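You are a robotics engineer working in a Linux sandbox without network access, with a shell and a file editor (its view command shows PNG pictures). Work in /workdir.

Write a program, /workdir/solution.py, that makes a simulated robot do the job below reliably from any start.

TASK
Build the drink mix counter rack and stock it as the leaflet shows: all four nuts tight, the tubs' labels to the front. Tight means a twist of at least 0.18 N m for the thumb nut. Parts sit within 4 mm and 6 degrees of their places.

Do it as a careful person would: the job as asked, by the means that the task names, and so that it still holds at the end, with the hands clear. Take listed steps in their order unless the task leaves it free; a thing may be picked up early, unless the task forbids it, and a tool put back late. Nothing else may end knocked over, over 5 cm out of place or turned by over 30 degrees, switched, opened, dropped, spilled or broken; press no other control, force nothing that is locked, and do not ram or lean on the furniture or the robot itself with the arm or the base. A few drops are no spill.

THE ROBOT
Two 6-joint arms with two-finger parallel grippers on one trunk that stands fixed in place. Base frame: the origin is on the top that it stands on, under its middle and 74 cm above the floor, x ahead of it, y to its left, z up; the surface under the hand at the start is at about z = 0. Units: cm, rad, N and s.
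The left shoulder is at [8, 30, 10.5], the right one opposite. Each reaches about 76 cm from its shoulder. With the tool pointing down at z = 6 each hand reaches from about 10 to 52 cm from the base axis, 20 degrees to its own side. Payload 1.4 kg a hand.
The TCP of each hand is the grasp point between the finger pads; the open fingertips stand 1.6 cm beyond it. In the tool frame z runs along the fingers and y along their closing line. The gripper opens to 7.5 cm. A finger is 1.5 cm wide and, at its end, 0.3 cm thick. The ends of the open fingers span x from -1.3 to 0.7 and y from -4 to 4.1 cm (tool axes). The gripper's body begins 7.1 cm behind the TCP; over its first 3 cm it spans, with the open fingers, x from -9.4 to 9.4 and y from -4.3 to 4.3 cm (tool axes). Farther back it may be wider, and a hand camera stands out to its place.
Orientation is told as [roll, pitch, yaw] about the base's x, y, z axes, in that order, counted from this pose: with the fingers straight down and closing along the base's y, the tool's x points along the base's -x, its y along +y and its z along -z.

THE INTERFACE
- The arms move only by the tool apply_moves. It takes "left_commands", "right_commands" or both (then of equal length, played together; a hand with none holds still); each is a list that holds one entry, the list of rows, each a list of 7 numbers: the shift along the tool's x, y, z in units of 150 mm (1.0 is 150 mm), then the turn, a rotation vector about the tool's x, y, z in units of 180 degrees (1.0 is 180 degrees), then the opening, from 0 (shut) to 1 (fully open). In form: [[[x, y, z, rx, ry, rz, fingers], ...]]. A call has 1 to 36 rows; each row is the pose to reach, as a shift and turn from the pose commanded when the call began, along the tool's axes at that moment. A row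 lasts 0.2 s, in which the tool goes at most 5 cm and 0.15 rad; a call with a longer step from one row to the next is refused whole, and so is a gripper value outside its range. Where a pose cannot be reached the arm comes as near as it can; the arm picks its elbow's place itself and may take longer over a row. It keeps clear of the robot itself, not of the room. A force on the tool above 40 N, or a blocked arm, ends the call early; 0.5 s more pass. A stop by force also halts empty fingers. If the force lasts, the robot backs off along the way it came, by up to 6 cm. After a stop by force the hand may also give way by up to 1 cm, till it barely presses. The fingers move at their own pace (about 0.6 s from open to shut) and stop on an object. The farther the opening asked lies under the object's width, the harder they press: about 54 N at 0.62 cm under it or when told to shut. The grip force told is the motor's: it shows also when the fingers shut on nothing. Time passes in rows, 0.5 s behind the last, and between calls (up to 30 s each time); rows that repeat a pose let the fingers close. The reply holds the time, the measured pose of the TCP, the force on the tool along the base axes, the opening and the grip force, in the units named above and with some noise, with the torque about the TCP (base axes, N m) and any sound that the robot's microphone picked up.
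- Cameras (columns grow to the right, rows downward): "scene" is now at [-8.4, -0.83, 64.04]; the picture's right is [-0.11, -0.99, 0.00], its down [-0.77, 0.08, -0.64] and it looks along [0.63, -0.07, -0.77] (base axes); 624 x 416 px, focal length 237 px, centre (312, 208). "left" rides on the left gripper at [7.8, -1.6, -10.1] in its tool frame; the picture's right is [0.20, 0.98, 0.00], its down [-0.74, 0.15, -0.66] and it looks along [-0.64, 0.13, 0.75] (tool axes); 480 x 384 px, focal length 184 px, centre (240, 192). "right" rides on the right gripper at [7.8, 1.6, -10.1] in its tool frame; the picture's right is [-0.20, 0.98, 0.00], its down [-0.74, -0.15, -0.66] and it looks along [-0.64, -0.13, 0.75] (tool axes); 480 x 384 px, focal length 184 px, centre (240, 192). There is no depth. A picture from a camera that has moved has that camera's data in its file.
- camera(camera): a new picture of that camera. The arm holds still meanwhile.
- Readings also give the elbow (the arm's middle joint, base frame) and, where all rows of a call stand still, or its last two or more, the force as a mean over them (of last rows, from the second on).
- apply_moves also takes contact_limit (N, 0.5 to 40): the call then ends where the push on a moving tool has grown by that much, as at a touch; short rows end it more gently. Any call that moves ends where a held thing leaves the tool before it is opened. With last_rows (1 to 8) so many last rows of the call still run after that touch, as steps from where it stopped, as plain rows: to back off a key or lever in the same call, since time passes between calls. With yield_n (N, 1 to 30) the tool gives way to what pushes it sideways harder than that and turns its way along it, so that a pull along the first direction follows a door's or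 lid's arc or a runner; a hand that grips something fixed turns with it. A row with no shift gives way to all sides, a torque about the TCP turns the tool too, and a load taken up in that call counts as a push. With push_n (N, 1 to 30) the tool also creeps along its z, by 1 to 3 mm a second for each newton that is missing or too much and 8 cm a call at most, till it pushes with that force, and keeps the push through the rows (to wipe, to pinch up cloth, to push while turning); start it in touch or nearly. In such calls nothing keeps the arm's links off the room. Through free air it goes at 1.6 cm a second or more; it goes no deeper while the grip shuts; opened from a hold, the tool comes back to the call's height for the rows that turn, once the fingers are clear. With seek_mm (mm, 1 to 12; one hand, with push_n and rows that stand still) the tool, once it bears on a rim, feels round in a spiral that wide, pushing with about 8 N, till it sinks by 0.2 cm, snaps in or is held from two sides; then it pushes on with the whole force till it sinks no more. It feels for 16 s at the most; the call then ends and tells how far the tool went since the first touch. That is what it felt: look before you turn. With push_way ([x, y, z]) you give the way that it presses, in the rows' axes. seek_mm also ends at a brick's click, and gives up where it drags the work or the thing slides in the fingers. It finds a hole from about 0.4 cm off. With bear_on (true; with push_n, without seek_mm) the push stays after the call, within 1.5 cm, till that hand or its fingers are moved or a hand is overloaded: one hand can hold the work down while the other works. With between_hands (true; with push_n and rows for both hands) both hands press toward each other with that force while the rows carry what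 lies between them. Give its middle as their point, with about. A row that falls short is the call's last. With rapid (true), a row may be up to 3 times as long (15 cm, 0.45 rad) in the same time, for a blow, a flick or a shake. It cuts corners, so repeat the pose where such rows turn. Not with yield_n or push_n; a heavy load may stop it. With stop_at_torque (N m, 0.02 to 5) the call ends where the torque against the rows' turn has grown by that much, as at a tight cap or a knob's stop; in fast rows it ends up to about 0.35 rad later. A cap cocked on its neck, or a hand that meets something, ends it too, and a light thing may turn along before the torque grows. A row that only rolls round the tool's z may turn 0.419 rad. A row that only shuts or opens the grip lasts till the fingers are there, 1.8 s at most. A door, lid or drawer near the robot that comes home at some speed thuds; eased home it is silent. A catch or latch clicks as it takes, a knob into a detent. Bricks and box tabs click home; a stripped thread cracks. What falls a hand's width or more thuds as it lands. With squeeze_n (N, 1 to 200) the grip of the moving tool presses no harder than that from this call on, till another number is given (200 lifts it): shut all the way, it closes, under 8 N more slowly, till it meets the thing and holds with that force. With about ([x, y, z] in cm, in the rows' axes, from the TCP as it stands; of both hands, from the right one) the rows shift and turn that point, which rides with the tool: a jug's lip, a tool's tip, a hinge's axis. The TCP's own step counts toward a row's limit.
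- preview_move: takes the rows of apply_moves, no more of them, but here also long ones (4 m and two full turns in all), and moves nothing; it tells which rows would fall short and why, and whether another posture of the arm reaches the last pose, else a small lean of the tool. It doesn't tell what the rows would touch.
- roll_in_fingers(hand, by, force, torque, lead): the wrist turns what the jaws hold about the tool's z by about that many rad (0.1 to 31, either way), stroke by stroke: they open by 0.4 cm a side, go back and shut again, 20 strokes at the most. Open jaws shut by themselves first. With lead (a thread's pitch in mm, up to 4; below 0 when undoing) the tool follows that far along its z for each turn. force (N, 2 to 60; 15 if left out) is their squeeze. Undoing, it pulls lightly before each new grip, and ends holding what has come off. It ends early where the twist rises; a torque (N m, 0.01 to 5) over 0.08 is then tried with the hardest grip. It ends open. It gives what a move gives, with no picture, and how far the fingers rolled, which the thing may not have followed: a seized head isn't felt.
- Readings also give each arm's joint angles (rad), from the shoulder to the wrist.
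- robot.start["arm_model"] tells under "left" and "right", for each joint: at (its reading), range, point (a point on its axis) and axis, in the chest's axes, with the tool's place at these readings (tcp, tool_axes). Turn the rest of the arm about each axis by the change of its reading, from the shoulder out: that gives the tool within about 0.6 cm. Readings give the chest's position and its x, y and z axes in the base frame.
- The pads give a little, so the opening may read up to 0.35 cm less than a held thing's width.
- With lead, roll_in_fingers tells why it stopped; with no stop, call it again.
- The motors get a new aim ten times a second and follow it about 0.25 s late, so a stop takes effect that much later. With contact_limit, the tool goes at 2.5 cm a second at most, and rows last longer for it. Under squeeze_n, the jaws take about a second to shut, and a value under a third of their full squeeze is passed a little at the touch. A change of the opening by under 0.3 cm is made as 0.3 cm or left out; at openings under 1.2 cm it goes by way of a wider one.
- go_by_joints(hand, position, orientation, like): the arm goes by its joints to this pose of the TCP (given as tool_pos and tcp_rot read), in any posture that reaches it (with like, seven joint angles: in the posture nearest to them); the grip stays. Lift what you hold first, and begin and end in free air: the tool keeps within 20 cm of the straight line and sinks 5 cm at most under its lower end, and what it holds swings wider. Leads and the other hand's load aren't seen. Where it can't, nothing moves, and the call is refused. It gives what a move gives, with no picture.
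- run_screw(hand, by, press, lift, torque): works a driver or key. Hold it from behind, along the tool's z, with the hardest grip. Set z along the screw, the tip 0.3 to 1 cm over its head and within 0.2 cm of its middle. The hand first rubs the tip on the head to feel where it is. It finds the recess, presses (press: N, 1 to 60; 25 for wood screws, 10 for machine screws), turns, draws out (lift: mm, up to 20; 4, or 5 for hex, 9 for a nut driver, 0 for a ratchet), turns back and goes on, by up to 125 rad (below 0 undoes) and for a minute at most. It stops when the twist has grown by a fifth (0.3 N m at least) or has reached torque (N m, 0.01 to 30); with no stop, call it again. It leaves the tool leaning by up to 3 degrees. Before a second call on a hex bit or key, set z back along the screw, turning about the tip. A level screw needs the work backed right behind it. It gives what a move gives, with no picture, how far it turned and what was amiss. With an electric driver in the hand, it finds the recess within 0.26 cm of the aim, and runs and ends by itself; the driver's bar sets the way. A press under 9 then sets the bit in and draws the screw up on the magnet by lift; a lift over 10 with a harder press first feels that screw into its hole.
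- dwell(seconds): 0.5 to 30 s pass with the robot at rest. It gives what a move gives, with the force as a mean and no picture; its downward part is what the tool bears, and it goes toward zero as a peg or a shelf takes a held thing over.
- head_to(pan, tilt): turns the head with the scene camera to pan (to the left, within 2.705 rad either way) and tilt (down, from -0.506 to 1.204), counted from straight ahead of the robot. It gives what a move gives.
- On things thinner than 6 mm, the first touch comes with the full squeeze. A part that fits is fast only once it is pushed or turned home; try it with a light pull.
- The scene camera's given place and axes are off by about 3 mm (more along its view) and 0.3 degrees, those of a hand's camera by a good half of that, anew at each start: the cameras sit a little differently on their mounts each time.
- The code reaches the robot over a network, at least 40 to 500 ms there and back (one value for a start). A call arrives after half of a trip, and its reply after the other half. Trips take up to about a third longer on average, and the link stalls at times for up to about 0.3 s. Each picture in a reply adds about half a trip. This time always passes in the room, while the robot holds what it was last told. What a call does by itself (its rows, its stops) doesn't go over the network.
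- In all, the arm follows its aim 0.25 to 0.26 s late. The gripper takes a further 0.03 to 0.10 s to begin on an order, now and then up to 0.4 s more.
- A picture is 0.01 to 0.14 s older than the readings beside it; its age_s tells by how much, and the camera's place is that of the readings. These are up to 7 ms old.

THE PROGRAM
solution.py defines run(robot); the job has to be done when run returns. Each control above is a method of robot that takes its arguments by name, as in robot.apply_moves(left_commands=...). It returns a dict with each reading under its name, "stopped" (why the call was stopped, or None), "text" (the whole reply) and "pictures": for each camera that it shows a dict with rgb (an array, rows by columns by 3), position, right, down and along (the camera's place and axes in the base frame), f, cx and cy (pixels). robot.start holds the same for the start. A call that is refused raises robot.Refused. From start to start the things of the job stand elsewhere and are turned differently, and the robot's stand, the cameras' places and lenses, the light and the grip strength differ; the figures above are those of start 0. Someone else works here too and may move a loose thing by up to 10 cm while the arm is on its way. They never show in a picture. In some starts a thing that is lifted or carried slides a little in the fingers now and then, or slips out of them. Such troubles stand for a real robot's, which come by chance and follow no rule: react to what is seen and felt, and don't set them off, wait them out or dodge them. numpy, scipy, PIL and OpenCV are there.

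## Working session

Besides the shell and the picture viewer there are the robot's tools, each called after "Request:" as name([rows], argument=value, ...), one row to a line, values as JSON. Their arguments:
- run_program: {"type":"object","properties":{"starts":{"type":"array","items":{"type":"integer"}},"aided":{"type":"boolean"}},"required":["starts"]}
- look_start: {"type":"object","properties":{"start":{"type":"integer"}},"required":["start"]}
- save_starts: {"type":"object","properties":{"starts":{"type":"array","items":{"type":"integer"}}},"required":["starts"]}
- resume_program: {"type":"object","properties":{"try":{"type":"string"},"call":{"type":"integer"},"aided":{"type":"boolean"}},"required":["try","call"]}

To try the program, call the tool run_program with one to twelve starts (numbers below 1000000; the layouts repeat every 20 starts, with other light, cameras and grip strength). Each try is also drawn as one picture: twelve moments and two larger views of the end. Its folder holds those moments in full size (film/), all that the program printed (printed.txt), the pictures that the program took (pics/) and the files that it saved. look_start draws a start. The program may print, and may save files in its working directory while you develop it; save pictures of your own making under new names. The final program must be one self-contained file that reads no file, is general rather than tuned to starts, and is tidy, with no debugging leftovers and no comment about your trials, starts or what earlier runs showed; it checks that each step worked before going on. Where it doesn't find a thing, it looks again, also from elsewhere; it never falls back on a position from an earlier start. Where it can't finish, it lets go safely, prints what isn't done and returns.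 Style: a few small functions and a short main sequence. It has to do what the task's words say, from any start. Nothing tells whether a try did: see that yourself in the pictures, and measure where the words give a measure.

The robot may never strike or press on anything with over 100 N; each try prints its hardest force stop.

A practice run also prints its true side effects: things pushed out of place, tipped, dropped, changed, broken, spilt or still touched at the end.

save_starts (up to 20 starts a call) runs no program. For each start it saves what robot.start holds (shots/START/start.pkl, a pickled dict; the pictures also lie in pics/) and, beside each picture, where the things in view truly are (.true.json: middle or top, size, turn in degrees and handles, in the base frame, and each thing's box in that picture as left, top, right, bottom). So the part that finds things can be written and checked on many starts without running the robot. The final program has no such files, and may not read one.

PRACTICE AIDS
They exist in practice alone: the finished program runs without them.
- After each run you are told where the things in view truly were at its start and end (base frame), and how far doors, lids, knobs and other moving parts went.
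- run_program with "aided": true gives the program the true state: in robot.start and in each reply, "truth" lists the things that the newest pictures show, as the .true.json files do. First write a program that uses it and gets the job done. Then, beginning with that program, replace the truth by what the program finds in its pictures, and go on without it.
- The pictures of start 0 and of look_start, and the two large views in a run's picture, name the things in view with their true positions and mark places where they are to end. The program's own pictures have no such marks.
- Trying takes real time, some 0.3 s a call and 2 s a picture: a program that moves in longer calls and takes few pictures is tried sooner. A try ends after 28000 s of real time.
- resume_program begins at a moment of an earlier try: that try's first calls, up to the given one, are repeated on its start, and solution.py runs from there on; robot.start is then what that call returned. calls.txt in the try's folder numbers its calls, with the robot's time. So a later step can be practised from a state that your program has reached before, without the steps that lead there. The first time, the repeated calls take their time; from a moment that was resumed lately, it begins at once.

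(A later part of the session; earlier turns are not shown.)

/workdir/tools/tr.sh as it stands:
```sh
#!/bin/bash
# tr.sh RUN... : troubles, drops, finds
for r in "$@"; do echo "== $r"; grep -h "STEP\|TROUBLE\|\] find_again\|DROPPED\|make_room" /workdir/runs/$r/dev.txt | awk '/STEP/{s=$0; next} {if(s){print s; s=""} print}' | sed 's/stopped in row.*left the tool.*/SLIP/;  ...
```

```bash
cd /workdir; python3 - <<'E'
from PIL import Image; import numpy as np
for n,(x,y) in {'074':(313,151),'077':(168,66),'079':(283,115),'081':(115,200),'067':(385,143)}.items():
    a=np.array(Image.open(f'runs/050_start2100/pics/{n}_right.png').convert('RGB')).astype(int)
    print(n,a[y-2:y+3,x-2:x+3].reshape(-1,3).mean(0).round(), 'table',a[60:70,230:240].reshape(-1,3).mean(0).round())
E
cat src/d_world.py
```

```text
074 [222. 211. 139.] table [185. 185. 172.]
077 [254. 252. 219.] table [172. 169. 151.]
079 [246. 246. 230.] table [208. 206. 191.]
081 [167. 144.  51.] table [168. 182. 194.]
067 [234. 222. 116.] table [145. 162. 178.]


# ---------------------------------------------------------------- the scene

ON_TABLE = spread((0.5, 0.5, 0.03), (0.1, 0.1, 2))
TUMBLED = spread(0.6, 9)
SLIDING = spread((0.2, 0.05, 1.0), (1.2, 7, 1.2))
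ASKEW = {"frame": spread((0.3, 1.2, 0.5), (5, 4, 1.5)), "sign": spread((1.5, 0.3, 0.6), (6, 4, 1.5)),
         "shelf": spread((0.3, 0.3, 0.6), (4, 3, 1.5)), "tub": TUMBLED}
JOINT_LEVERS = np.array([35, 35, 25, 18, 18, 8])
POLE = Shape(rounds=[(0.5, 0, 4.8, 0, 2.5), (0, 0, 2.5, 0, 65)])
ARM_PLATE = Shape([[(-3.7, 3.7), (-10.2, 10.2), (0, 0.6)]], rounds=[(0, 0, 5.5, 0, 9)])
LEAFLET = Shape([[(0, 15), (-24, 26), (0, 35)]], spacing=20)
RIGHT_OF_US = Shape([[(12, 70), (-40, 0), (0, 7)], [(52, 70), (-40, 0), (0, 32)]], spacing=20)
LEFT_OF_US = Shape([[(-5, 60), (3, 40), (0, 13)], [(30, 60), (5, 40), (0, 32)]], spacing=20)


class World:
    """The robot, the parts that have been found, and what else stands in the way."""

    def __init__(self, robot):
        self.robot, self.belief = robot, Belief()
        self.head = Head(self.belief)
        self.arms = self.left, self.right = [Arm(robot, self.belief, side) for side in ("left", "right")]
        self.things, self.right_end, self.left_end, self.surveyed, self.troubles = [], -60, 58, False, 0
        self.fixtures = {arm.side: (ARM_PLATE, shift(*arm.pivots[0, :2])) for arm in self.arms}
        self.fixtures["pole"] = POLE, np.eye(4)

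    def add(self, kind, local, sigma=ON_TABLE, parent=None, flavour=None):
        self.things.append(Thing(self.belief, kind, local, sigma, parent, flavour))
        return self.things[-1]

    def all(self, kind, flavour=None):
        return [t for t in self.things if t.kind == kind and flavour in (None, t.flavour)]

    def the(self, kind):
        return self.all(kind)[0]

    def at(self, kind, T):
        """The part of this kind that is at about that pose's place, if any."""
        return next((t for t in self.all(kind) if not t.lost and norm(t.place() - T[:3, 3]) < 2), None)

    def loose(self, kind, flavour=None):
        return [t for t in self.all(kind, flavour) if not t.placed]

    def other(self, arm):
        return self.left if arm is self.right else self.right

    def solids(self, without=()):
        return [(t.shape, t.pose()) for t in self.things if t not in without and not t.lost]

    def view(self, owner):
        return owner.view(self.robot.camera(camera=owner.side)["pictures"][owner.side])

    def balls_in(self, view):
        return np.concatenate([arm.balls(arm.q, arm.gap)[0, :LIMBS - 4 if arm is view.owner else None]
                               for arm in self.arms])

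    def sight(self, view):
        """A function that makes a thing's Sighting in this view."""
        balls = self.balls_in(view)
        return lambda thing: Sighting(view, thing, self.solids(), balls)

    def study(self, view, wanted=()):
        """Fits first the things that are well known, then each of the others, and those that have shifted."""
        sight, things = self.sight(view), [t for t in self.things if not t.lost]
        sure = [t for t in things if t not in wanted and t.doubt() < 0.45] or things
        seen = fit(self.belief, sight, sure)
        for thing in [*wanted, *[t for t in things if t not in wanted]]:
            if thing not in sure:
                seen |= fit(self.belief, sight, [thing])
            if thing in seen and isinstance(thing.parent, Arm):
                seen |= self.second_guess(sight, seen[thing], SLIDING, 0.08)
            elif thing in seen and thing in wanted and thing.kind in ASKEW and thing.parent:
                seen |= (self.second_guess(sight, seen[thing], 2 * thing.play, 0.1)
                         or self.second_guess(sight, seen[thing], ASKEW[thing.kind], 0.15, 6 * thing.shape.round))
            elif thing in seen and not seen[thing].fits and (thing in wanted or seen[thing].plain()):
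                seen |= self.second_guess(sight, seen[thing], thing.play, 0.2)
        for thing, sighting in seen.items():
            thing.confirmed |= sighting.quality > 0.7 and sighting.plain()
            if thing.kind == "tub" and sighting.fits:
                read_label(self, view, thing)
        return seen

    def second_guess(self, sight, sighting, sigma, better, lean=0):
        """Takes it that the part has shifted by about sigma, if it then fits the picture that much better and
        leans by at least so many degrees."""
        thing, means, cov = sighting.thing, self.belief.means(), self.belief.cov.copy()
        needed = max(0.65, sighting.quality + max(better, 7 / sighting.count))
        if needed < 0.97:
            thing.loosen(sigma)
            again = fit(self.belief, sight, [thing], needed).get(thing)
            if (again and again.fits and again.quality * again.count > sighting.quality * sighting.count + 4
                    and lean_of(thing.pose()) >= lean * DEG):
                return {thing: again}
        self.belief.set_means(means)
        self.belief.cov = cov
        return {}

    def load(self, arm):
        return [t for t in self.things if t.rides_on(arm) and not t.lost]

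    def gaps(self, balls, without=(), cap=8.0):
        """For each row of balls, its least distance from the parts and fixtures, up to the cap."""
        solids, flat = [*self.solids(without), *self.fixtures.values()], balls.reshape(-1, 4)
        least = np.full(len(flat), cap)
        apart = cdist([carry(T, shape.centre) for shape, T in solids], flat[:, :3]) - flat[:, 3]
        for (shape, T), distances in zip(solids, apart):
            near = np.flatnonzero(distances < cap + shape.radius)
            if len(near):
                least[near] = np.minimum(least[near], shape.distance(carry(inv(T), flat[near, :3])) - flat[near, 3])
        return least.reshape(balls.shape[:2]).min(1)

    def clearance(self, arm, Q, gap=None, without=(), bare=False, cap=8.0):
        """For each row of angles, how near the arm comes to anything; if bare, without its load and the other arm."""
        load, other = self.load(arm), self.other(arm)
        whole = arm.balls(Q, arm.gap if gap is None else gap)
        balls, T, least = whole[:, 3:], arm.poses(Q), arm.own_gaps(Q, whole)
        if not bare:
            others = other.outlines(other.q, other.balls(other.q, other.gap))
            least = np.minimum(least, arm_gaps(arm.outlines(Q, whole), others))
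        if load and not bare:
            points = np.concatenate([carry(t.mean, t.shape.points) for t in load])
            points = np.pad(points @ T[:, :3, :3].transpose(0, 2, 1) + T[:, None, :3, 3], ((0, 0), (0, 0), (0, 1)))
            least = np.min([least, ball_gaps(points, whole[:, :7]), ball_gaps(points[:, ::3], others[0]) - 1.5], axis=0)
            balls = np.concatenate([balls, points], 1)
        least = np.minimum(least, (balls[..., 2] - balls[..., 3]).min(1) + 0.1)
        return np.minimum(least, self.gaps(balls, [*without, *load], cap))

    def route(self, arm, goal, margin):
        """The corners of a free way to these motor angles, or None. A load goes low and level."""
        def clearance(Q):
            return np.minimum(self.clearance(arm, Q, cap=margin), 60 * arm.room(Q) + margin)

        def clearance_in_lane(Q):
            return np.minimum(clearance(Q), lane.room(Q) + margin)

        def samples():
            scatter = RANDOM.normal((0, -0.1, 0, -0.05, 0, 0), (0.35, 0.35, 0.35, 0.4, 0.3, 0.6), (3000, 6))
            nodes = between_rows(arm.q, goal, RANDOM.random(3000)) + scatter * RANDOM.uniform(0.3, 1.5, (3000, 1))
            nodes = np.concatenate([arm.raised(arm.q), arm.raised(goal), nodes])
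            T = arm.nominal(nodes)
            return nodes[(arm.room(nodes) > 0.02) & (T[:, 2, 3] < 48) & (T[:, 2, 2] < 0)]

        for lane in [Lane(arm, goal, leeway) for leeway in (4, 7, 10, 15) if self.load(arm)]:
            finder = WayFinder(arm.q, goal, JOINT_LEVERS, clearance_in_lane, margin)
            if (way := finder.find(lambda: lane.draw_in(samples()), 8)) is not None:
                return way
        return WayFinder(arm.q, goal, JOINT_LEVERS, clearance, margin).find(samples)

    def go(self, arm, goals, margin=2.8):
        """Goes to the first of these sets of motor angles to which there is a way. Tells if there was one."""
        for _ in range(3):
            corners = next((way for goal in goals if (way := self.route(arm, goal, margin)) is not None), None)
            if corners is None:
                return False
            stopped = arm.travel(corners[1:], 3 if self.load(arm) else 3.8)
            if stopped != OUT_OF_REACH:
                break
        if stopped:
            raise Trouble(f"the {arm.side} arm was stopped on its way: {stopped}")
        return True

    def park(self, arm):
        """Swings the arm aside; if the other one shuts it in, that one first."""
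        if not arm.is_parked() and not self.go(arm, arm.solve(arm.parked())[0], 3):
            if not [self.go(each, each.solve(each.parked())[0], 2) for each in (self.other(arm), arm)][1]:
                raise Trouble(f"the {arm.side} arm finds no way aside")

    def work_with(self, arm):
        self.park(self.other(arm))
        return arm

    def fence(self, right, left):
        """Takes it that the neighbours' things begin at these values of y."""
        self.fixtures |= {"right of us": (RIGHT_OF_US, shift(y=right)), "left of us": (LEFT_OF_US, shift(y=left))}


def between_rows(start, end, parts):
    return start + np.outer(parts, end - start)


class Lane:
    """Where a load may go on its way to the goal: `leeway` higher than need be, and thrice as many degrees aslant."""

    def __init__(self, arm, goal, leeway):
        self.arm, self.ends, self.leeway = arm, arm.poses(np.array([arm.q, goal])), leeway

    def ceiling(self, T):
        heights, away = self.ends[:, 2, 3], cdist(T[:, :2, 3], self.ends[:, :2, 3])
        ramps = heights + self.leeway - 2 - 0.6 * np.maximum(0, away - 8 - 1.5 * self.leeway)
        return np.maximum(heights.min() + self.leeway, ramps.max(1))

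    def room(self, Q):
        T, ups = self.arm.poses(Q), self.ends[:, 2, :3]
        slant = (cdist(T[:, 2, :3], ups).sum(1) - norm(ups[0] - ups[1])) / 2
        return np.minimum(self.ceiling(T) - T[:, 2, 3], (4 * self.leeway * DEG - slant) * 15)

    def draw_in(self, Q):
        """Motor angles near these that are in the lane."""
        T = self.arm.poses(Q)
        ups = between_rows(*self.ends[:, 2, :3], RANDOM.random(len(T)))
        righting = np.cross(ups, T[:, 2, :3]) * (1 - self.leeway / 15 * RANDOM.random((len(T), 1)))
        T[:, :3, :3] = T[:, :3, :3] @ Rotation.from_rotvec(righting).as_matrix()
        outward = T[:, :2, 3] - self.arm.pivots[0, :2]
        T[:, :2, 3] += outward * (RANDOM.uniform(13, 46, len(T)) / norm(outward, axis=1) - 1)[:, None]
        T[:, 2, 3] = self.ceiling(T) - self.leeway * RANDOM.random(len(T)) ** 2
        Q, room = self.arm.solve(T)
        return np.r_[Q[room > 0.02], [self.arm.q]]


class WayFinder:
    """Grows a tree of straight ways from either end till the two meet, asking for less room the longer it takes."""
    STEP, BATCH = 1.5, 30

    def __init__(self, start, goal, weights, clearance, margin):
        self.ends, self.weights, self.clearance, self.margin = np.array([start, goal]), weights, clearance, margin
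        self.at_ends = np.minimum(clearance(self.ends), margin) - 0.1

    def lengths(self, some, others):
        return cdist(some * self.weights, others * self.weights) + 1e-6

    def safety(self, points):
        """1 where the margin is kept, or as much of it as a near end allows; less where it is not."""
        gaps = self.clearance(points)
        gained = (gaps[:, None] - self.at_ends) / (0.12 * self.lengths(points, self.ends))
        return np.minimum(1, np.maximum(gaps / self.margin, gained.max(1)))

    def safety_along(self, a, b):
        return self.safety(np.linspace(a, b, int(norm((b - a) * self.weights) / self.STEP) + 3)[1:])

    def grow(self, tree, targets, least, steps):
        """Lengthens the ways of the tree that end nearest to the targets, toward them. Returns the new ways."""
        stems = [tree[k] for k in self.lengths(targets, np.array([way[-1] for way in tree])).argmin(1)]
        points, going = np.array([way[-1] for way in stems]), np.arange(len(targets))
        for _ in range(steps):
            rest = targets[going] - points[going]
            length = norm(rest * self.weights, axis=1) + 1e-9
            ahead = points[going] + rest * np.minimum(1, self.STEP / length)[:, None]
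            safe = self.safety(ahead) >= least
            points[going[safe]] = ahead[safe]
            going = going[safe & (length > self.STEP)]
            if not len(going):
                break
        ways = [[*stem, point] if (point != stem[-1]).any() else stem for stem, point in zip(stems, points)]
        tree += ways
        return ways

    def shorten(self, way, least):
        """Leaves out corners where that makes the way shorter and no less safe."""
        way = np.array(way)
        costs = self.lengths(way, way) + 6
        for a, b in itertools.combinations(range(len(way)), 2):
            safety = self.safety_along(way[a], way[b])
            costs[a, b] = costs[b, a] = costs[a, b] + 15 * (1 - safety).sum() + 500 * (safety.min() < 0.9 * least)
        previous, kept = dijkstra(costs, indices=len(way) - 1, return_predecessors=True)[1], [0]
        while kept[-1] != len(way) - 1:
            kept.append(previous[kept[-1]])
        return way[kept]

    def find(self, samples, rounds=36):
        """The corners of a way, or None. samples() gives the points that the trees grow toward."""
        if self.safety_along(*self.ends).min() == 1:
            return self.ends
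        trees, samples = [[[end]] for end in self.ends], samples()
        for k, side in itertools.product(range(rounds), (0, 1)):
            least = max(0.3, 1 - k / 24)
            targets = samples.take(range(k * self.BATCH, (k + 1) * self.BATCH), 0, mode="wrap")
            grown = self.grow(trees[side], targets, least, 14)
            met = self.grow(trees[1 - side], np.array([way[-1] for way in grown]), least, 200)
            ways = [a + b[-2::-1] for a, b in zip(grown, met) if np.allclose(a[-1], b[-1])]
            if ways:
                way = min(ways, key=lambda way: norm(np.diff(way, axis=0) * self.weights, axis=1).sum())
                return self.shorten(way[::1 - 2 * side], least)
        return None
```

```bash
cd /workdir; sed -n '/STEP set_nut -1 upper/,$p' runs/050_start2105/dev.txt | cut -c1-200 | tr -s ' ' | head -150
```

```text
[527 1070s] STEP set_nut -1 upper
[527 1070s] set_nut -1 upper
[527 1070s] plan inf staging 4.52 ('right', array([ 32. , -34.5 , 0.46]), 41)
[527 1070s] move_on_table nut@[ 31.49 -34.02 1.61] right
[527 1070s] close_in right nut@[ 31.49 -34.02 1.61]
[530 1090s] o156 right d0.01,0.15 fit 447/520 nut:60:0.00 nut[ 11.58 -15.86 -11.29] y-95 t90.1/0 base[0.27 0.24 0.03] y1 t0.2/0
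[530 1090s] search nut@[ 31.49 -34.02 1.61] 13 True
[530 1090s] -> False
[530 1090s] find_again nut@[ 31.49 -34.02 1.61]
[530 1090s] stands_in_slot nut@[ 31.49 -34.02 1.61]
[530 1090s] -> False
[530 1090s] search_near True
[532 1095s] o157 right d0.02,0.07 fit 150/150 
[532 1095s] search nut@[ 31.49 -34.02 1.61]
[532 1095s] -> True
[532 1095s] search_near True
[534 1100s] o158 right d0.00,0.02 fit 94/149 nut:55:0.16 
[534 1100s] search nut@[ 26.55 -50.84 0.61]
[534 1100s] -> False
[534 1100s] search_near True
[536 1102s] o159 right d0.01,0.14 fit 287/603 base:106:0.48 holder:174:0.48 
[536 1102s] search nut@[ 31.49 -34.02 1.61]
[536 1102s] -> False
[539 1110s] o160 scene d0.05,0.03 fit 1540/1540 
[539 1110s] search nut@[ 31.49 -34.02 1.61]
[539 1110s] -> True
[539 1110s] search_near True
[541 1119s] o161 right d0.04,0.18 fit 1011/1011 
[541 1119s] search nut@[24.97 -3.95 12.4 ]
[541 1119s] -> True
[541 1119s] search_near 2 True 15
[543 1125s] o162 right d0.06,0.17 fit 101/153 nut:52:0.25 
[543 1125s] search nut@[26.21 -4.34 14.64] 2
[543 1125s] -> False
[543 1125s] TROUBLE set_nut the nut was not at its place 
[543 1125s] recover
[543 1125s] set_nut -1 upper
[543 1125s] plan 2.27 ('left', 50)
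[545 1136s] close_in left nut@[26.21 -4.34 14.64]
[549 1148s] o163 left d0.03,0.12 fit 735/802 nut:53:0.25 nut[ 1. -0.49 1.85] y-23 t104.4/42 base[0.26 0.24 0.03] y1 t0.2/0
[549 1148s] search nut@[26.21 -4.34 14.64] 13 True
[549 1148s] -> True
[549 1148s] o164 left d0.00,0.03 fit 775/789 nut:43:0.81 nut[ 0.73 0.22 -0.06] y-24 t40.7/42 base[0.26 0.24 0.03] y1 t0.2/0
[549 1148s] TROUBLE set_nut the nut has been moved 
[549 1148s] recover
[549 1148s] set_nut -1 upper
[549 1148s] plan 4.63 staging 7.38 ('left', array([26. , 27.5 , 0.46]), 41)
[549 1148s] plan 4.63 ('left', 22)
[549 1148s] close_in left nut@[25.5 -3.89 11.97]
[552 1165s] o165 left d0.04,0.07 fit 760/760 nut:44:0.91 nut[ 0.37 0.13 -0.17] y-25 t42.7/42 base[0.26 0.24 0.03] y1 t0.2/0
[554 1167s] o166 left d0.03,0.00 fit 724/724 nut:47:0.81 nut[ 0.35 0.19 -0.09] y-24 t42.8/42 base[0.26 0.24 0.03] y1 t0.2/0
[563 1175s] o167 left d0.05,0.17 fit 646/646 nut:33:0.76 nut[ 0.39 -0. -0.11] y-31 t45.9/39 base[0.26 0.24 0.03] y1 t0.2/0
[563 1175s] carry_over left nut@[25.68 -4.15 13.07] 0
[565 1182s] o168 left d0.06,0.12 fit 694/694 nut:31:0.77 nut[ 0.3 0.43 -0.27] y-26 t2.2/7 base[0.27 0.24 0.03] y1 t0.2/0
[565 1182s] enter left nut@[25.32 3.85 15.18]
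[567 1184s] o169 left d0.02,0.02 fit 689/689 nut:30:0.83 nut[ 0.27 0.41 -0.35] y-26 t0.9/8 base[0.27 0.24 0.03] y1 t0.2/0
[568 1185s] hover [-0.07 0.02 0.34] [-0.03 0.06 0.34 0.16 0.19 0.18]
[570 1186s] o170 left d0.02,0.05 fit 665/665 nut:30:0.90 nut[ 0.25 0.5 -0.35] y-27 t1.1/10 base[0.27 0.24 0.03] y1 t0.2/0
[570 1186s] down [ 0.07 -0.05 -0.41] [ 0.01 -0.08 -0.41 -0.95 0.51 -1.18]
[573 1188s] o171 left d0.04,0.11 fit 695/695 nut:30:0.70 nut[ 0.28 0.42 -0.39] y-27 t0.2/10 base[0.27 0.24 0.03] y1 t0.2/0
[576 1191s] hover [ 0.17 -0.06 0.34] [ 0.08 -0.16 0.34 -0.21 -0.05 -0.12]
[578 1193s] o172 left d0.03,0.06 fit 666/666 nut:30:0.80 nut[ 0.24 0.46 -0.39] y-28 t0.5/10 base[0.27 0.24 0.03] y1 t0.2/0
[578 1193s] down [ 0.04 0.05 -0.46] [ 0.07 0. -0.46 -0.37 -0.26 -0.04]
[581 1195s] o173 left d0.04,0.07 fit 591/703 frame:112:0.35 nut:30:0.77 nut[ 0.31 0.43 -0.37] y-29 t0.1/10 base[0.27 0.24 0.03] y1 t0.2/0
[584 1197s] hover [ 0.12 -0.02 0.58] [ 0.07 -0.1 0.58 -0.4 -0.16 0.05]
[586 1199s] o174 left d0.01,0.02 fit 673/673 nut:30:0.63 nut[ 0.2 0.42 -0.47] y-29 t0.9/11 base[0.27 0.24 0.03] y1 t0.2/0
[586 1199s] down [-0.2 -0.16 -0.44] [-0.26 0.02 -0.44 -0.27 0.9 -0.29]
[589 1201s] o175 left d0.04,0.09 fit 585/695 frame:110:0.29 nut:30:0.80 nut[ 0.21 0.49 -0.43] y-30 t0.4/11 base[0.27 0.24 0.03] y1 t0.2/0
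[592 1204s] hover [0.19 0.08 0.38] [ 0.19 -0.08 0.38 -0.11 0.08 0.25]
[594 1205s] o176 left d0.02,0.04 fit 673/673 nut:30:0.87 nut[ 0.2 0.42 -0.42] y-30 t0.8/11 base[0.27 0.24 0.03] y1 t0.2/0
[594 1205s] down [ 0.11 -0.05 -0.48] [ 0.04 -0.12 -0.48 -0.82 0.14 -0.71]
[597 1207s] o177 left d0.02,0.05 fit 589/699 frame:110:0.22 nut:30:0.67 nut[ 0.29 0.47 -0.42] y-30 t0.5/11 base[0.27 0.24 0.03] y1 t0.2/0
[598 1208s] hover [-0.17 -0.12 0.32] [-0.2 0.04 0.32 0.01 -0.07 -0.08]
[600 1210s] o178 left d0.02,0.04 fit 673/673 nut:30:0.77 nut[ 0.25 0.51 -0.5 ] y-30 t1.3/12 base[0.28 0.24 0.03] y1 t0.2/0
[600 1210s] down [-0.22 -0.28 -0.44] [-0.35 -0.04 -0.44 -0.85 0.92 -0.6 ]
[603 1212s] o179 left d0.04,0.10 fit 598/701 frame:103:0.19 nut:30:0.60 nut[ 0.24 0.46 -0.45] y-30 t0.3/11 base[0.28 0.24 0.03] y1 t0.2/0
[606 1214s] hover [0.07 0.02 0.3 ] [ 0.06 -0.04 0.3 0.1 -0.36 -0.05]
[608 1216s] o180 left d0.01,0.03 fit 660/660 nut:30:0.87 nut[ 0.26 0.49 -0.46] y-30 t0.5/11 base[0.28 0.24 0.03] y1 t0.2/0
[608 1216s] down [ 0.22 -0.65 -0.8 ] [-0.3 -0.61 -0.8 -0.41 0.24 -0.21]
[608 1216s] holding hand yaw 60 pitch 30
[608 1216s] let_go left nut@[25.46 2.98 12.09] base@[20.07 -6.26 0.03]
[609 1217s] opened 3.26
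[610 1219s] backed 
[611 1219s] o181 left d0.04,0.09 fit 697/741 nut:44:0.17 nut[-0.26 1.42 0.29] y-26 t0.0/28 base[0.28 0.24 0.03] y1 t0.2/0
[611 1219s] end [ 0. -0. 0. 0. 0. -0.28] False 180
[611 1219s] inspect nut@[25.24 3.62 12.14]
[613 1225s] o182 left d0.02,0.06 fit 993/1049 nut:56:0.25 nut[-0.26 1.42 0.29] y-26 t0.0/28 base[0.28 0.24 0.03] y1 t0.2/0
[618 1245s] o183 right d0.04,0.25 fit 747/804 nut:57:0.19 nut[-0.26 1.42 0.29] y-26 t0.0/28 base[0.28 0.24 0.03] y1 t0.2/0
[618 1245s] TROUBLE set_nut the nut is not at its place 
[618 1245s] recover
[618 1245s] find_again nut@[25.24 3.62 12.14]
[618 1245s] stands_in_slot nut@[25.24 3.62 12.14]
[618 1245s] -> False
[618 1245s] search_near True
[623 1264s] o184 left d0.05,0.21 fit 1023/1023 
[623 1264s] search nut@[25.24 3.62 12.14]
[623 1264s] -> False
[623 1264s] search_near True
[625 1268s] o185 left d0.02,0.06 fit 877/877 
[625 1268s] search nut@[25.24 3.62 12.14]
[625 1268s] -> True
[625 1268s] search_near True
[627 1272s] o186 left d0.04,0.16 fit 852/852 
[627 1272s] search nut@[26.09 1.74 12.03]
[627 1272s] -> False
[631 1286s] o187 scene d0.03,0.01 fit 1542/1542 
[631 1286s] search nut@[25.24 3.62 12.14]
[631 1286s] -> True
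[631 1286s] search_near True
[634 1299s] o188 left d0.02,0.13 fit 776/776 
[634 1299s] search nut@[25.33 2.8 12.21]
[634 1299s] -> False
[638 1313s] o189 scene d0.02,0.01 fit 1543/1543 
[638 1313s] search nut@[25.24 3.62 12.14]
[638 1313s] -> False
[640 1316s] o190 scene d0.03,0.03 fit 1544/1544 
[640 1316s] search nut@[25.24 3.62 12.14]
[640 1316s] -> True
[640 1316s] search_near True
[643 1326s] o191 left d0.03,0.12 fit 683/708 
[643 1326s] search nut@[25.35 2.73 12.14]
[643 1326s] -> False
[643 1326s] search_near True
[645 1330s] o192 left d0.04,0.22 fit 1080/1080 
[645 1330s] search nut@[25.24 3.62 12.14]
[645 1330s] -> True
[645 1330s] search_near True
[650 1352s] o193 right d0.01,0.08 fit 711/711 
[650 1352s] search nut@[ 9.47 -11.01 2.52]
[650 1352s] -> True
[650 1352s] search_near 2 True 15
[652 1358s] o194 right d0.05,0.17 fit 800/840 
[652 1358s] search nut@[ 8.09 -15.11 1.28] 2
[652 1358s] -> False
[652 1358s] set_nut -1 upper
[652 1358s] plan inf staging inf None
[652 1358s] plan inf None
[652 1358s] make_room nut@[ 8.09 -15.11 1.28]
[652 1358s] look_at nut@[ 8.09 -15.11 1.28]
[654 1367s] o195 right d0.01,0.09 fit 766/889 tub:47:0.47 nut:40:0.23 nut[-4.28 0.73 -5. ] y-51 t88.6/0 base[0.26 0.23 0.03] y1 t0.2/0
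[654 1367s] search nut@[ 8.09 -15.11 1.28] 13 True
[654 1367s] -> False
[654 1367s] find_again nut@[ 8.09 -15.11 1.28]
[654 1367s] stands_in_slot nut@[ 8.09 -15.11 1.28]
[654 1367s] -> False
[654 1367s] search_near True
[656 1373s] o196 right d0.01,0.08 fit 873/873 
[656 1373s] search nut@[ 8.09 -15.11 1.28]
[656 1373s] -> True
[656 1373s] search_near True
```

```bash
cd /workdir; cat dev/dev.py
```

```text
# ================================================================ DEV
import time, pickle, os
KINDS = {"counter rack base": "base", "side frame": "frame", "header sign": "sign", "small shelf": "shelf",
         "thumb nut": "nut", "lemon drink mix tub": "tub", "orange drink mix tub": "tub", "frame holder": "holder"}
np.set_printoptions(precision=2, suppress=True, linewidth=170)


def truth_list(truth):
    out = []
    for e in truth:
        k = KINDS.get(e["name"])
        if k:
            c = np.array(e["centre"], float)
            T = planar(c[0], c[1], e["yaw"] * DEG, c[2] - e["size"][2] / 2)
            out.append((k, e["name"].split()[0] if k == "tub" else None, T, e))
    return out


def overlay(view, seen, name, scale=2, gamma=0.7):
    im = cv2.resize((255 * (view.rgb[:, :, ::-1] / 255.) ** gamma).astype(np.uint8), None, fx=scale, fy=scale, interpolation=cv2.INTER_CUBIC)
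    for t, s in seen.items():
        s.update()
        col = (0, 255, 0) if s.fits else (0, 0, 255)
        for p, d in zip(s.pixels, s.tangents):
            a, b = ((p + 0.5 + k * d * 0.6) * scale - 0.5 for k in (-1, 1))
            cv2.line(im, tuple(np.rint(a * 16).astype(int)), tuple(np.rint(b * 16).astype(int)), col, 1, cv2.LINE_AA, 4)
    cs, _ = cv2.findContours(np.uint8(~view.free), cv2.RETR_LIST, cv2.CHAIN_APPROX_SIMPLE)
    cv2.polylines(im, [c * scale for c in cs], True, (255, 0, 255), 1)
    cv2.imwrite(name, im)
    return im


import sys, types, traceback
_mod = sys.modules.setdefault("soldev", types.ModuleType("soldev"))
for _c in (World, Belief, Thing, Head, Arm, Lens, Shape):
    _c.__module__ = "soldev"; setattr(_mod, _c.__name__, _c)
LOG = open("dev.txt", "w") if os.path.basename(os.getcwd())[:1].isdigit() else open(os.devnull, "w")
STATE = dict(calls=0, pics=0, world=None, t=0, truth=None)


def log(*a):
    print(f"[{STATE['calls']} {STATE['t']:.0f}s]", *a, file=LOG, flush=True)


class Spy:
    def __init__(self, robot):
        self._r, self.start, self.Refused = robot, robot.start, robot.Refused

    def __getattr__(self, name):
        if name.startswith("_"): raise AttributeError(name)
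        def call(**k):
            r = getattr(self._r, name)(**k)
            STATE["calls"] += 1
            STATE["t"] = r.get("t", STATE["t"])
            if r.get("truth"): STATE["truth"] = r["truth"]
            side = "left" if "left_commands" in k or k.get("hand") == "left" else "right"
            opts = {a: b for a, b in k.items() if "commands" not in a}
            if "out of reach" in r.get("text", "") or r.get("stopped") or name == "roll_in_fingers" or "push_n" in k or "sound" in r.get("text", "").lower():
                log("  CALL", name, opts, r.get("stopped"), r.get(side + "_ft_force"), r.get(side + "_torque"), r.get(side + "_finger_gap"),
                    {a: b for a, b in r.items() if not a.startswith(("left", "right", "chest", "head", "truth", "text", "pictures", "stopped", "taken")) and a != "t"})
                if "out of reach" in r.get("text", "") or r.get("stopped") or name == "roll_in_fingers" or "seek_mm" in k:
                    log("  TEXT", " | ".join(l for l in r.get("text", "").split("\n") if not l.startswith(("left_", "right_", "chest", "head", "t:", "right joints", "left joints", "stops so")) or "reach" in l)[:700])
            return r
        return call


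def errors(world, things):
    """Estimate minus truth, against the base where there is one."""
    if not STATE["truth"]: return ""
    TL, out = truth_list(STATE["truth"]), []
    for t in things:
        c = [(norm(np.array(e["centre"]) - carry(t.pose(), (0, 0, e["size"][2] / 2))), i) for i, (k, fl, T, e) in enumerate(TL) if k == t.kind]
        if c:
            e = TL[min(c)[1]][3]
            d = carry(t.pose(), (0, 0, e["size"][2] / 2)) - e["centre"]
            out.append(f"{t.kind}{d} y{wrap(yaw_of(t.pose()) - e['yaw'] * DEG) / DEG:.0f} t{lean_of(t.pose()) / DEG:.1f}/{e.get('tilt')}")
    return " ".join(out)


_study = World.study
def study(self, view, wanted=()):
    c0 = view.owner.camera_pose()
    seen = _study(self, view, wanted)
    e = to_twist(inv(c0) @ view.owner.camera_pose())
    STATE["pics"] += 1
    overlay(view, seen, f"o{STATE['pics']:03d}.jpg")
    pickle.dump(dict(rgb=view.rgb, cam=view.owner.camera_pose(), f=view.focal, c=view.centre, free=view.free, truth=STATE["truth"],
                     things=[(t.kind, t.flavour, t.pose(), t.placed) for t in self.things]), open(f"r{STATE['pics']:03d}.pkl", "wb")) if STATE.get("rec") else 0
    tot = sum(s.count for s in seen.values()) or 1
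    log(f"  o{STATE['pics']} {view.owner.side} d{norm(e[:3]):.2f},{norm(e[3:]) / DEG:.2f} fit {sum(s.count for s in seen.values() if s.fits)}/{tot}",
        " ".join(f"{t.kind}:{seen[t].count}:{seen[t].quality:.2f}" for t in seen if t in wanted or not seen[t].fits and seen[t].count > 45),
        errors(self, [*wanted, *self.all("base")]) if wanted else "")
    return seen
World.study = study


MOVES = open("moves.txt", "w") if LOG.name == "dev.txt" else LOG
_move = move
def move(aims, **options):
    r = _move(aims, **options)
    for self, rows in aims.items():
        want = self.poses(rows[-1])[0]
        T, k = self.pose(), self.side
        print(f"[{STATE['calls']} {STATE['t']:.0f}s] {k[0]} n{len(rows)} at{T[:3, 3]} tilt{lean_of(T @ DOWN) / DEG:.1f} cmd-meas{want[:3, 3] - T[:3, 3]} dq{np.round((rows[-1] - self.q) / DEG, 1)} F{self.reply[k + '_ft_force']} T{self.reply[k + '_torque']} gap{self.gap}",
              *options.values(), "STOP" if r else "", file=MOVES, flush=True)
    return r


def traced(name):
    f = globals()[name]
    def g(*a, **k):
        log(name, *[x.side if isinstance(x, Arm) else f"{x}@{x.place()}" if isinstance(x, Thing) else x for x in [b for y in a for b in (y[1:3] if isinstance(y, Plan) else [y])] if isinstance(x, (Arm, Thing, str, int))])
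        r = f(*a, **k)
        if isinstance(r, np.ndarray) and r.size < 7 or isinstance(r, (bool, float)): log("  ->", r)
        return r
    g.__name__ = name
    globals()[name] = g


def checkpoint(world, name):
    robot = world.robot
    for o in (world, *world.arms): o.robot = None
    pickle.dump((world, STATE, robot.start["head pan, tilt"]), open(f"state_{name}.pkl", "wb"))
    for o in (world, *world.arms): o.robot = robot
    log("CHECKPOINT", name); print("checkpoint", name, STATE["calls"], STATE["t"])


def restore(robot, path):
    world, state, pan = pickle.load(open(path, "rb"))
    STATE.update(state)
    spy = Spy(robot); spy.start = {**robot.start, "head pan, tilt": pan}
    for o in (world, *world.arms): o.robot = spy
    for t in world.things: t.shape = SHAPES[t.kind]; t.clues = getattr(t, 'clues', 0.0); t.confirmed = getattr(t, 'confirmed', True); t.ruled_out = []
    world.troubles = 0; world.surveyed = True
    for a in world.arms: a.friction = getattr(a, 'friction', FRICTION)
    if isinstance(world.fixtures, list): world.fixtures = dict(zip(["pole", "left", "right", "leaflet"], world.fixtures)); world.fence(world.right_end, world.left_end)
    if "t" in robot.start and "left_tool_pos" in robot.start:
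        for a in world.arms:
            lead = a.lead; a.read(robot.start); a.lead = lead
    return world


for _n in "close_in let_go move_on_table find_again search drag choose_site calibrate sweep carry_over enter fit_frame fit_shelf set_nut fit_nut look_at inspect fit_sign stock recover search_near make_room put_away stands_in_slot".split():
    if _n in globals(): traced(_n)
```

```bash
cd /workdir; tools/tr.sh 050_start2110 | head -40; sed -n '/STEP set_nut -1 upper/,$p' runs/050_start2110/dev.txt | grep -v "search\|-> \|stands_in\|TEXT\|recover" | cut -c1-170 | tr -s ' ' | head -90
```

```text
== 050_start2110
[282 616s] STEP set_nut 1 lower
[295 653s] DROPPED nut 7/45 [21.59 26.09 7.6 ] 0.0
[296 654s] find_again nut@[21.74 25.94 5.74]
[323 707s] STEP set_nut -1 lower
[336 744s] DROPPED nut 41/47 [14.99 13.26 10.96] 0.0
[337 745s] find_again nut@[15.01 13.2 9.1 ]
[354 785s] DROPPED nut 6/14 [13.98 16.09 11.26] 0.0
[355 786s] find_again nut@[13.61 15.49 9.47]
[381 844s] STEP set_nut 1 upper
[430 990s] TROUBLE set_nut the fingers do not get round the nut 
[479 1103s] STEP set_nut -1 upper
[485 1132s] find_again nut@[11.19 17.32 1.55]
[494 1164s] TROUBLE set_nut the nut was not at its place 
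[503 1202s] find_again nut@[11.21 17.29 1.51]
[505 1215s] TROUBLE no viewpoint
[513 1234s] TROUBLE set_nut the nut was not at its place 
[522 1270s] TROUBLE set_nut the nut has been moved 
[533 1311s] TROUBLE set_nut the left hand was stopped: out of reach 
[544 1340s] TROUBLE set_nut the left hand was stopped: out of reach 
[555 1381s] TROUBLE set_nut the nut has been moved 
[566 1418s] TROUBLE set_nut the left hand was stopped: out of reach 
[579 1454s] TROUBLE set_nut the nut has been moved 
[581 1457s] make_room nut@[11.19 17.32 1.53]
[598 1517s] TROUBLE set_nut the nut has been moved 
[601 1522s] make_room nut@[11.19 17.32 1.54]
[627 1594s] TROUBLE set_nut neither hand can take the nut to its place 
[632 1617s] TROUBLE set_nut the left hand was stopped: out of reach 
[639 1635s] TROUBLE set_nut the left hand was stopped: out of reach 
[645 1654s] TROUBLE set_nut the left hand was stopped: out of reach 
[652 1671s] TROUBLE set_nut the left hand was stopped: out of reach 
[658 1689s] TROUBLE set_nut the left hand was stopped: out of reach 
[479 1103s] STEP set_nut -1 upper
[479 1103s] set_nut -1 upper
[480 1103s] plan inf staging 11.36 ('right', array([ 38. , -12.62, 1.5 ]), 180)
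[480 1103s] move_on_table nut@[11.19 17.32 1.55] right
[482 1125s] close_in right nut@[11.19 17.32 1.55]
[485 1132s] o161 right d0.04,0.04 fit 207/207 nut[-4.41 3.82 -5.5 ] y101 t180.0/0 base[0.1 0.23 0.02] y0 t0.0/0
[485 1132s] find_again nut@[11.19 17.32 1.55]
[490 1156s] o162 left d0.01,0.15 fit 641/641 
[492 1159s] o163 left d0.02,0.12 fit 728/728 
[494 1164s] o164 left d0.04,0.19 fit 900/921 
[494 1164s] TROUBLE set_nut the nut was not at its place 
[494 1164s] set_nut -1 upper
[497 1164s] plan inf staging 11.74 ('right', array([ 38. , -12.62, 1.5 ]), 180)
[497 1164s] move_on_table nut@[11.21 17.29 1.51] right
[499 1188s] close_in right nut@[11.21 17.29 1.51]
[503 1202s] o165 right d0.05,0.05 fit 198/198 nut[ 0.01 0.19 -0.04] y134 t180.0/180 base[0.1 0.23 0.02] y0 t0.0/0
[503 1202s] find_again nut@[11.21 17.29 1.51]
[505 1215s] TROUBLE no viewpoint
[506 1215s] o166 left d0.00,0.00 fit 0/1 
[509 1226s] o167 left d0.01,0.10 fit 583/583 
[511 1230s] o168 left d0.01,0.02 fit 1053/1053 
[513 1234s] o169 left d0.02,0.07 fit 740/740 
[513 1234s] TROUBLE set_nut the nut was not at its place 
[513 1234s] set_nut -1 upper
[514 1234s] plan inf staging 12.07 ('right', array([38. , 13.38, 1.5 ]), 180)
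[514 1234s] move_on_table nut@[11.22 17.31 1.51] right
[516 1254s] close_in right nut@[11.22 17.31 1.51]
[520 1268s] o170 right d0.04,0.07 fit 226/226 nut:11:0.91 nut[-0.01 0.21 -0.04] y21 t180.0/180 base[0.11 0.23 0.02] y0 t0.0/0
[522 1270s] o171 right d0.04,0.00 fit 148/148 nut[-0.01 0.21 -0.04] y21 t180.0/180 base[0.11 0.23 0.02] y0 t0.0/0
[522 1270s] TROUBLE set_nut the nut has been moved 
[522 1270s] set_nut -1 upper
[524 1270s] plan inf staging 12.31 ('left', array([26. , 23.38, 1.5 ]), 180)
[524 1270s] move_on_table nut@[11.19 17.31 1.51] left
[527 1299s] close_in left nut@[11.19 17.31 1.51]
[530 1307s] o172 left d0.06,0.26 fit 371/371 nut:59:0.90 nut[-0.01 0.23 -0.05] y21 t180.0/180 base[0.11 0.23 0.02] y0 t0.0/0
[532 1309s] o173 left d0.04,0.13 fit 310/310 nut:62:0.85 nut[-0.01 0.23 -0.04] y21 t180.0/180 base[0.11 0.23 0.02] y0 t0.0/0
[533 1311s] CALL apply_moves {} None [-0.2, 1.1, 2.4] [0.04, -0.02, 0.0] 3.72 {}
[533 1311s] TROUBLE set_nut the left hand was stopped: out of reach 
[533 1311s] opened 3.72
[534 1313s] backed 
[534 1313s] set_nut -1 upper
[537 1313s] plan inf staging 13.17 ('left', array([26. , 23.38, 1.5 ]), 180)
[537 1313s] move_on_table nut@[11.19 17.33 1.51] left
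[537 1313s] close_in left nut@[11.19 17.33 1.51]
[541 1336s] o174 left d0.02,0.08 fit 512/512 nut:60:0.95 nut[-0.01 0.22 -0.03] y21 t180.0/180 base[0.11 0.23 0.01] y0 t0.0/0
[543 1338s] o175 left d0.02,0.09 fit 412/412 nut:59:0.95 nut[-0.01 0.21 -0.02] y21 t180.0/180 base[0.11 0.23 0.01] y0 t0.0/0
[544 1340s] CALL apply_moves {} None [2.8, 3.9, 7.8] [-0.11, 0.0, -0.03] 3.66 {}
[544 1340s] TROUBLE set_nut the left hand was stopped: out of reach 
[544 1340s] opened 3.66
[545 1343s] backed 
[545 1343s] set_nut -1 upper
[547 1343s] plan inf staging 11.62 ('right', array([38. , 13.38, 1.5 ]), 180)
[547 1343s] move_on_table nut@[11.19 17.31 1.53] right
[549 1364s] close_in right nut@[11.19 17.31 1.53]
[553 1378s] o176 right d0.03,0.09 fit 209/247 nut:12:0.92 nut[-0.01 0.21 -0.02] y21 t180.0/180 base[0.11 0.23 0.01] y0 t0.0/0
[555 1381s] o177 right d0.03,0.05 fit 108/150 nut[-0.01 0.21 -0.02] y21 t180.0/180 base[0.11 0.23 0.01] y0 t0.0/0
[555 1381s] TROUBLE set_nut the nut has been moved 
[555 1381s] set_nut -1 upper
[558 1381s] plan inf staging 12.72 ('left', array([26. , 23.38, 1.5 ]), 180)
[558 1381s] move_on_table nut@[11.19 17.31 1.53] left
[560 1406s] close_in left nut@[11.19 17.31 1.53]
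[563 1413s] o178 left d0.04,0.15 fit 241/341 shelf:73:0.05 nut:53:0.87 nut[-0.01 0.21 -0.02] y21 t180.0/180 base[0.11 0.23 0.01] y0 t0.0/0
[565 1416s] o179 left d0.03,0.10 fit 227/282 shelf:55:0.18 nut:58:0.95 nut[-0.01 0.22 -0.02] y21 t180.0/180 base[0.11 0.23 0.01] y0 t0.0/0
[566 1418s] CALL apply_moves {} None [0.5, 1.2, -0.1] [0.03, 0.01, 0.02] 3.72 {}
[566 1418s] TROUBLE set_nut the left hand was stopped: out of reach 
[566 1418s] opened 3.72
[567 1420s] backed 
[567 1420s] set_nut -1 upper
[572 1420s] plan inf staging 12.91 ('right', array([38. , 13.38, 1.5 ]), 180)
[572 1420s] move_on_table nut@[11.19 17.32 1.53] right
[573 1438s] close_in right nut@[11.19 17.32 1.53]
[577 1452s] o180 right d0.02,0.04 fit 187/228 nut:11:0.91 nut[-0.01 0.22 -0.02] y21 t180.0/180 base[0.11 0.23 0.01] y0 t0.0/0
[579 1454s] o181 right d0.03,0.04 fit 115/155 nut[-0.01 0.22 -0.02] y21 t180.0/180 base[0.11 0.23 0.01] y0 t0.0/0
[579 1454s] TROUBLE set_nut the nut has been moved 
[579 1454s] opened 3.75
[580 1457s] backed 
[580 1457s] set_nut -1 upper
[581 1457s] plan inf staging inf None
[581 1457s] plan inf None
[581 1457s] make_room nut@[11.19 17.32 1.53]
[581 1457s] look_at nut@[11.19 17.32 1.53]
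[586 1489s] o182 left d0.03,0.16 fit 1319/1319 nut:64:0.88 nut[-0.01 0.22 -0.01] y21 t180.0/180 base[0.11 0.23 0.01] y0 t0.0/0
[590 1489s] move_on_table nut@[11.19 17.32 1.54] right
[592 1502s] close_in right nut@[11.19 17.32 1.54]
[596 1515s] o183 right d0.02,0.06 fit 197/244 shelf:47:0.40 nut:14:0.57 nut[-0.01 0.22 -0.01] y21 t180.0/180 base[0.11 0.23 0.01] y0 t0.0/0
[598 1517s] o184 right d0.00,0.01 fit 67/100 nut[-0.01 0.22 -0.01] y21 t180.0/180 base[0.11 0.23 0.01] y0 t0.0/0
[598 1517s] TROUBLE set_nut the nut has been moved 
[598 1517s] opened 3.72
[599 1520s] backed 
[599 1520s] opened 3.75
```

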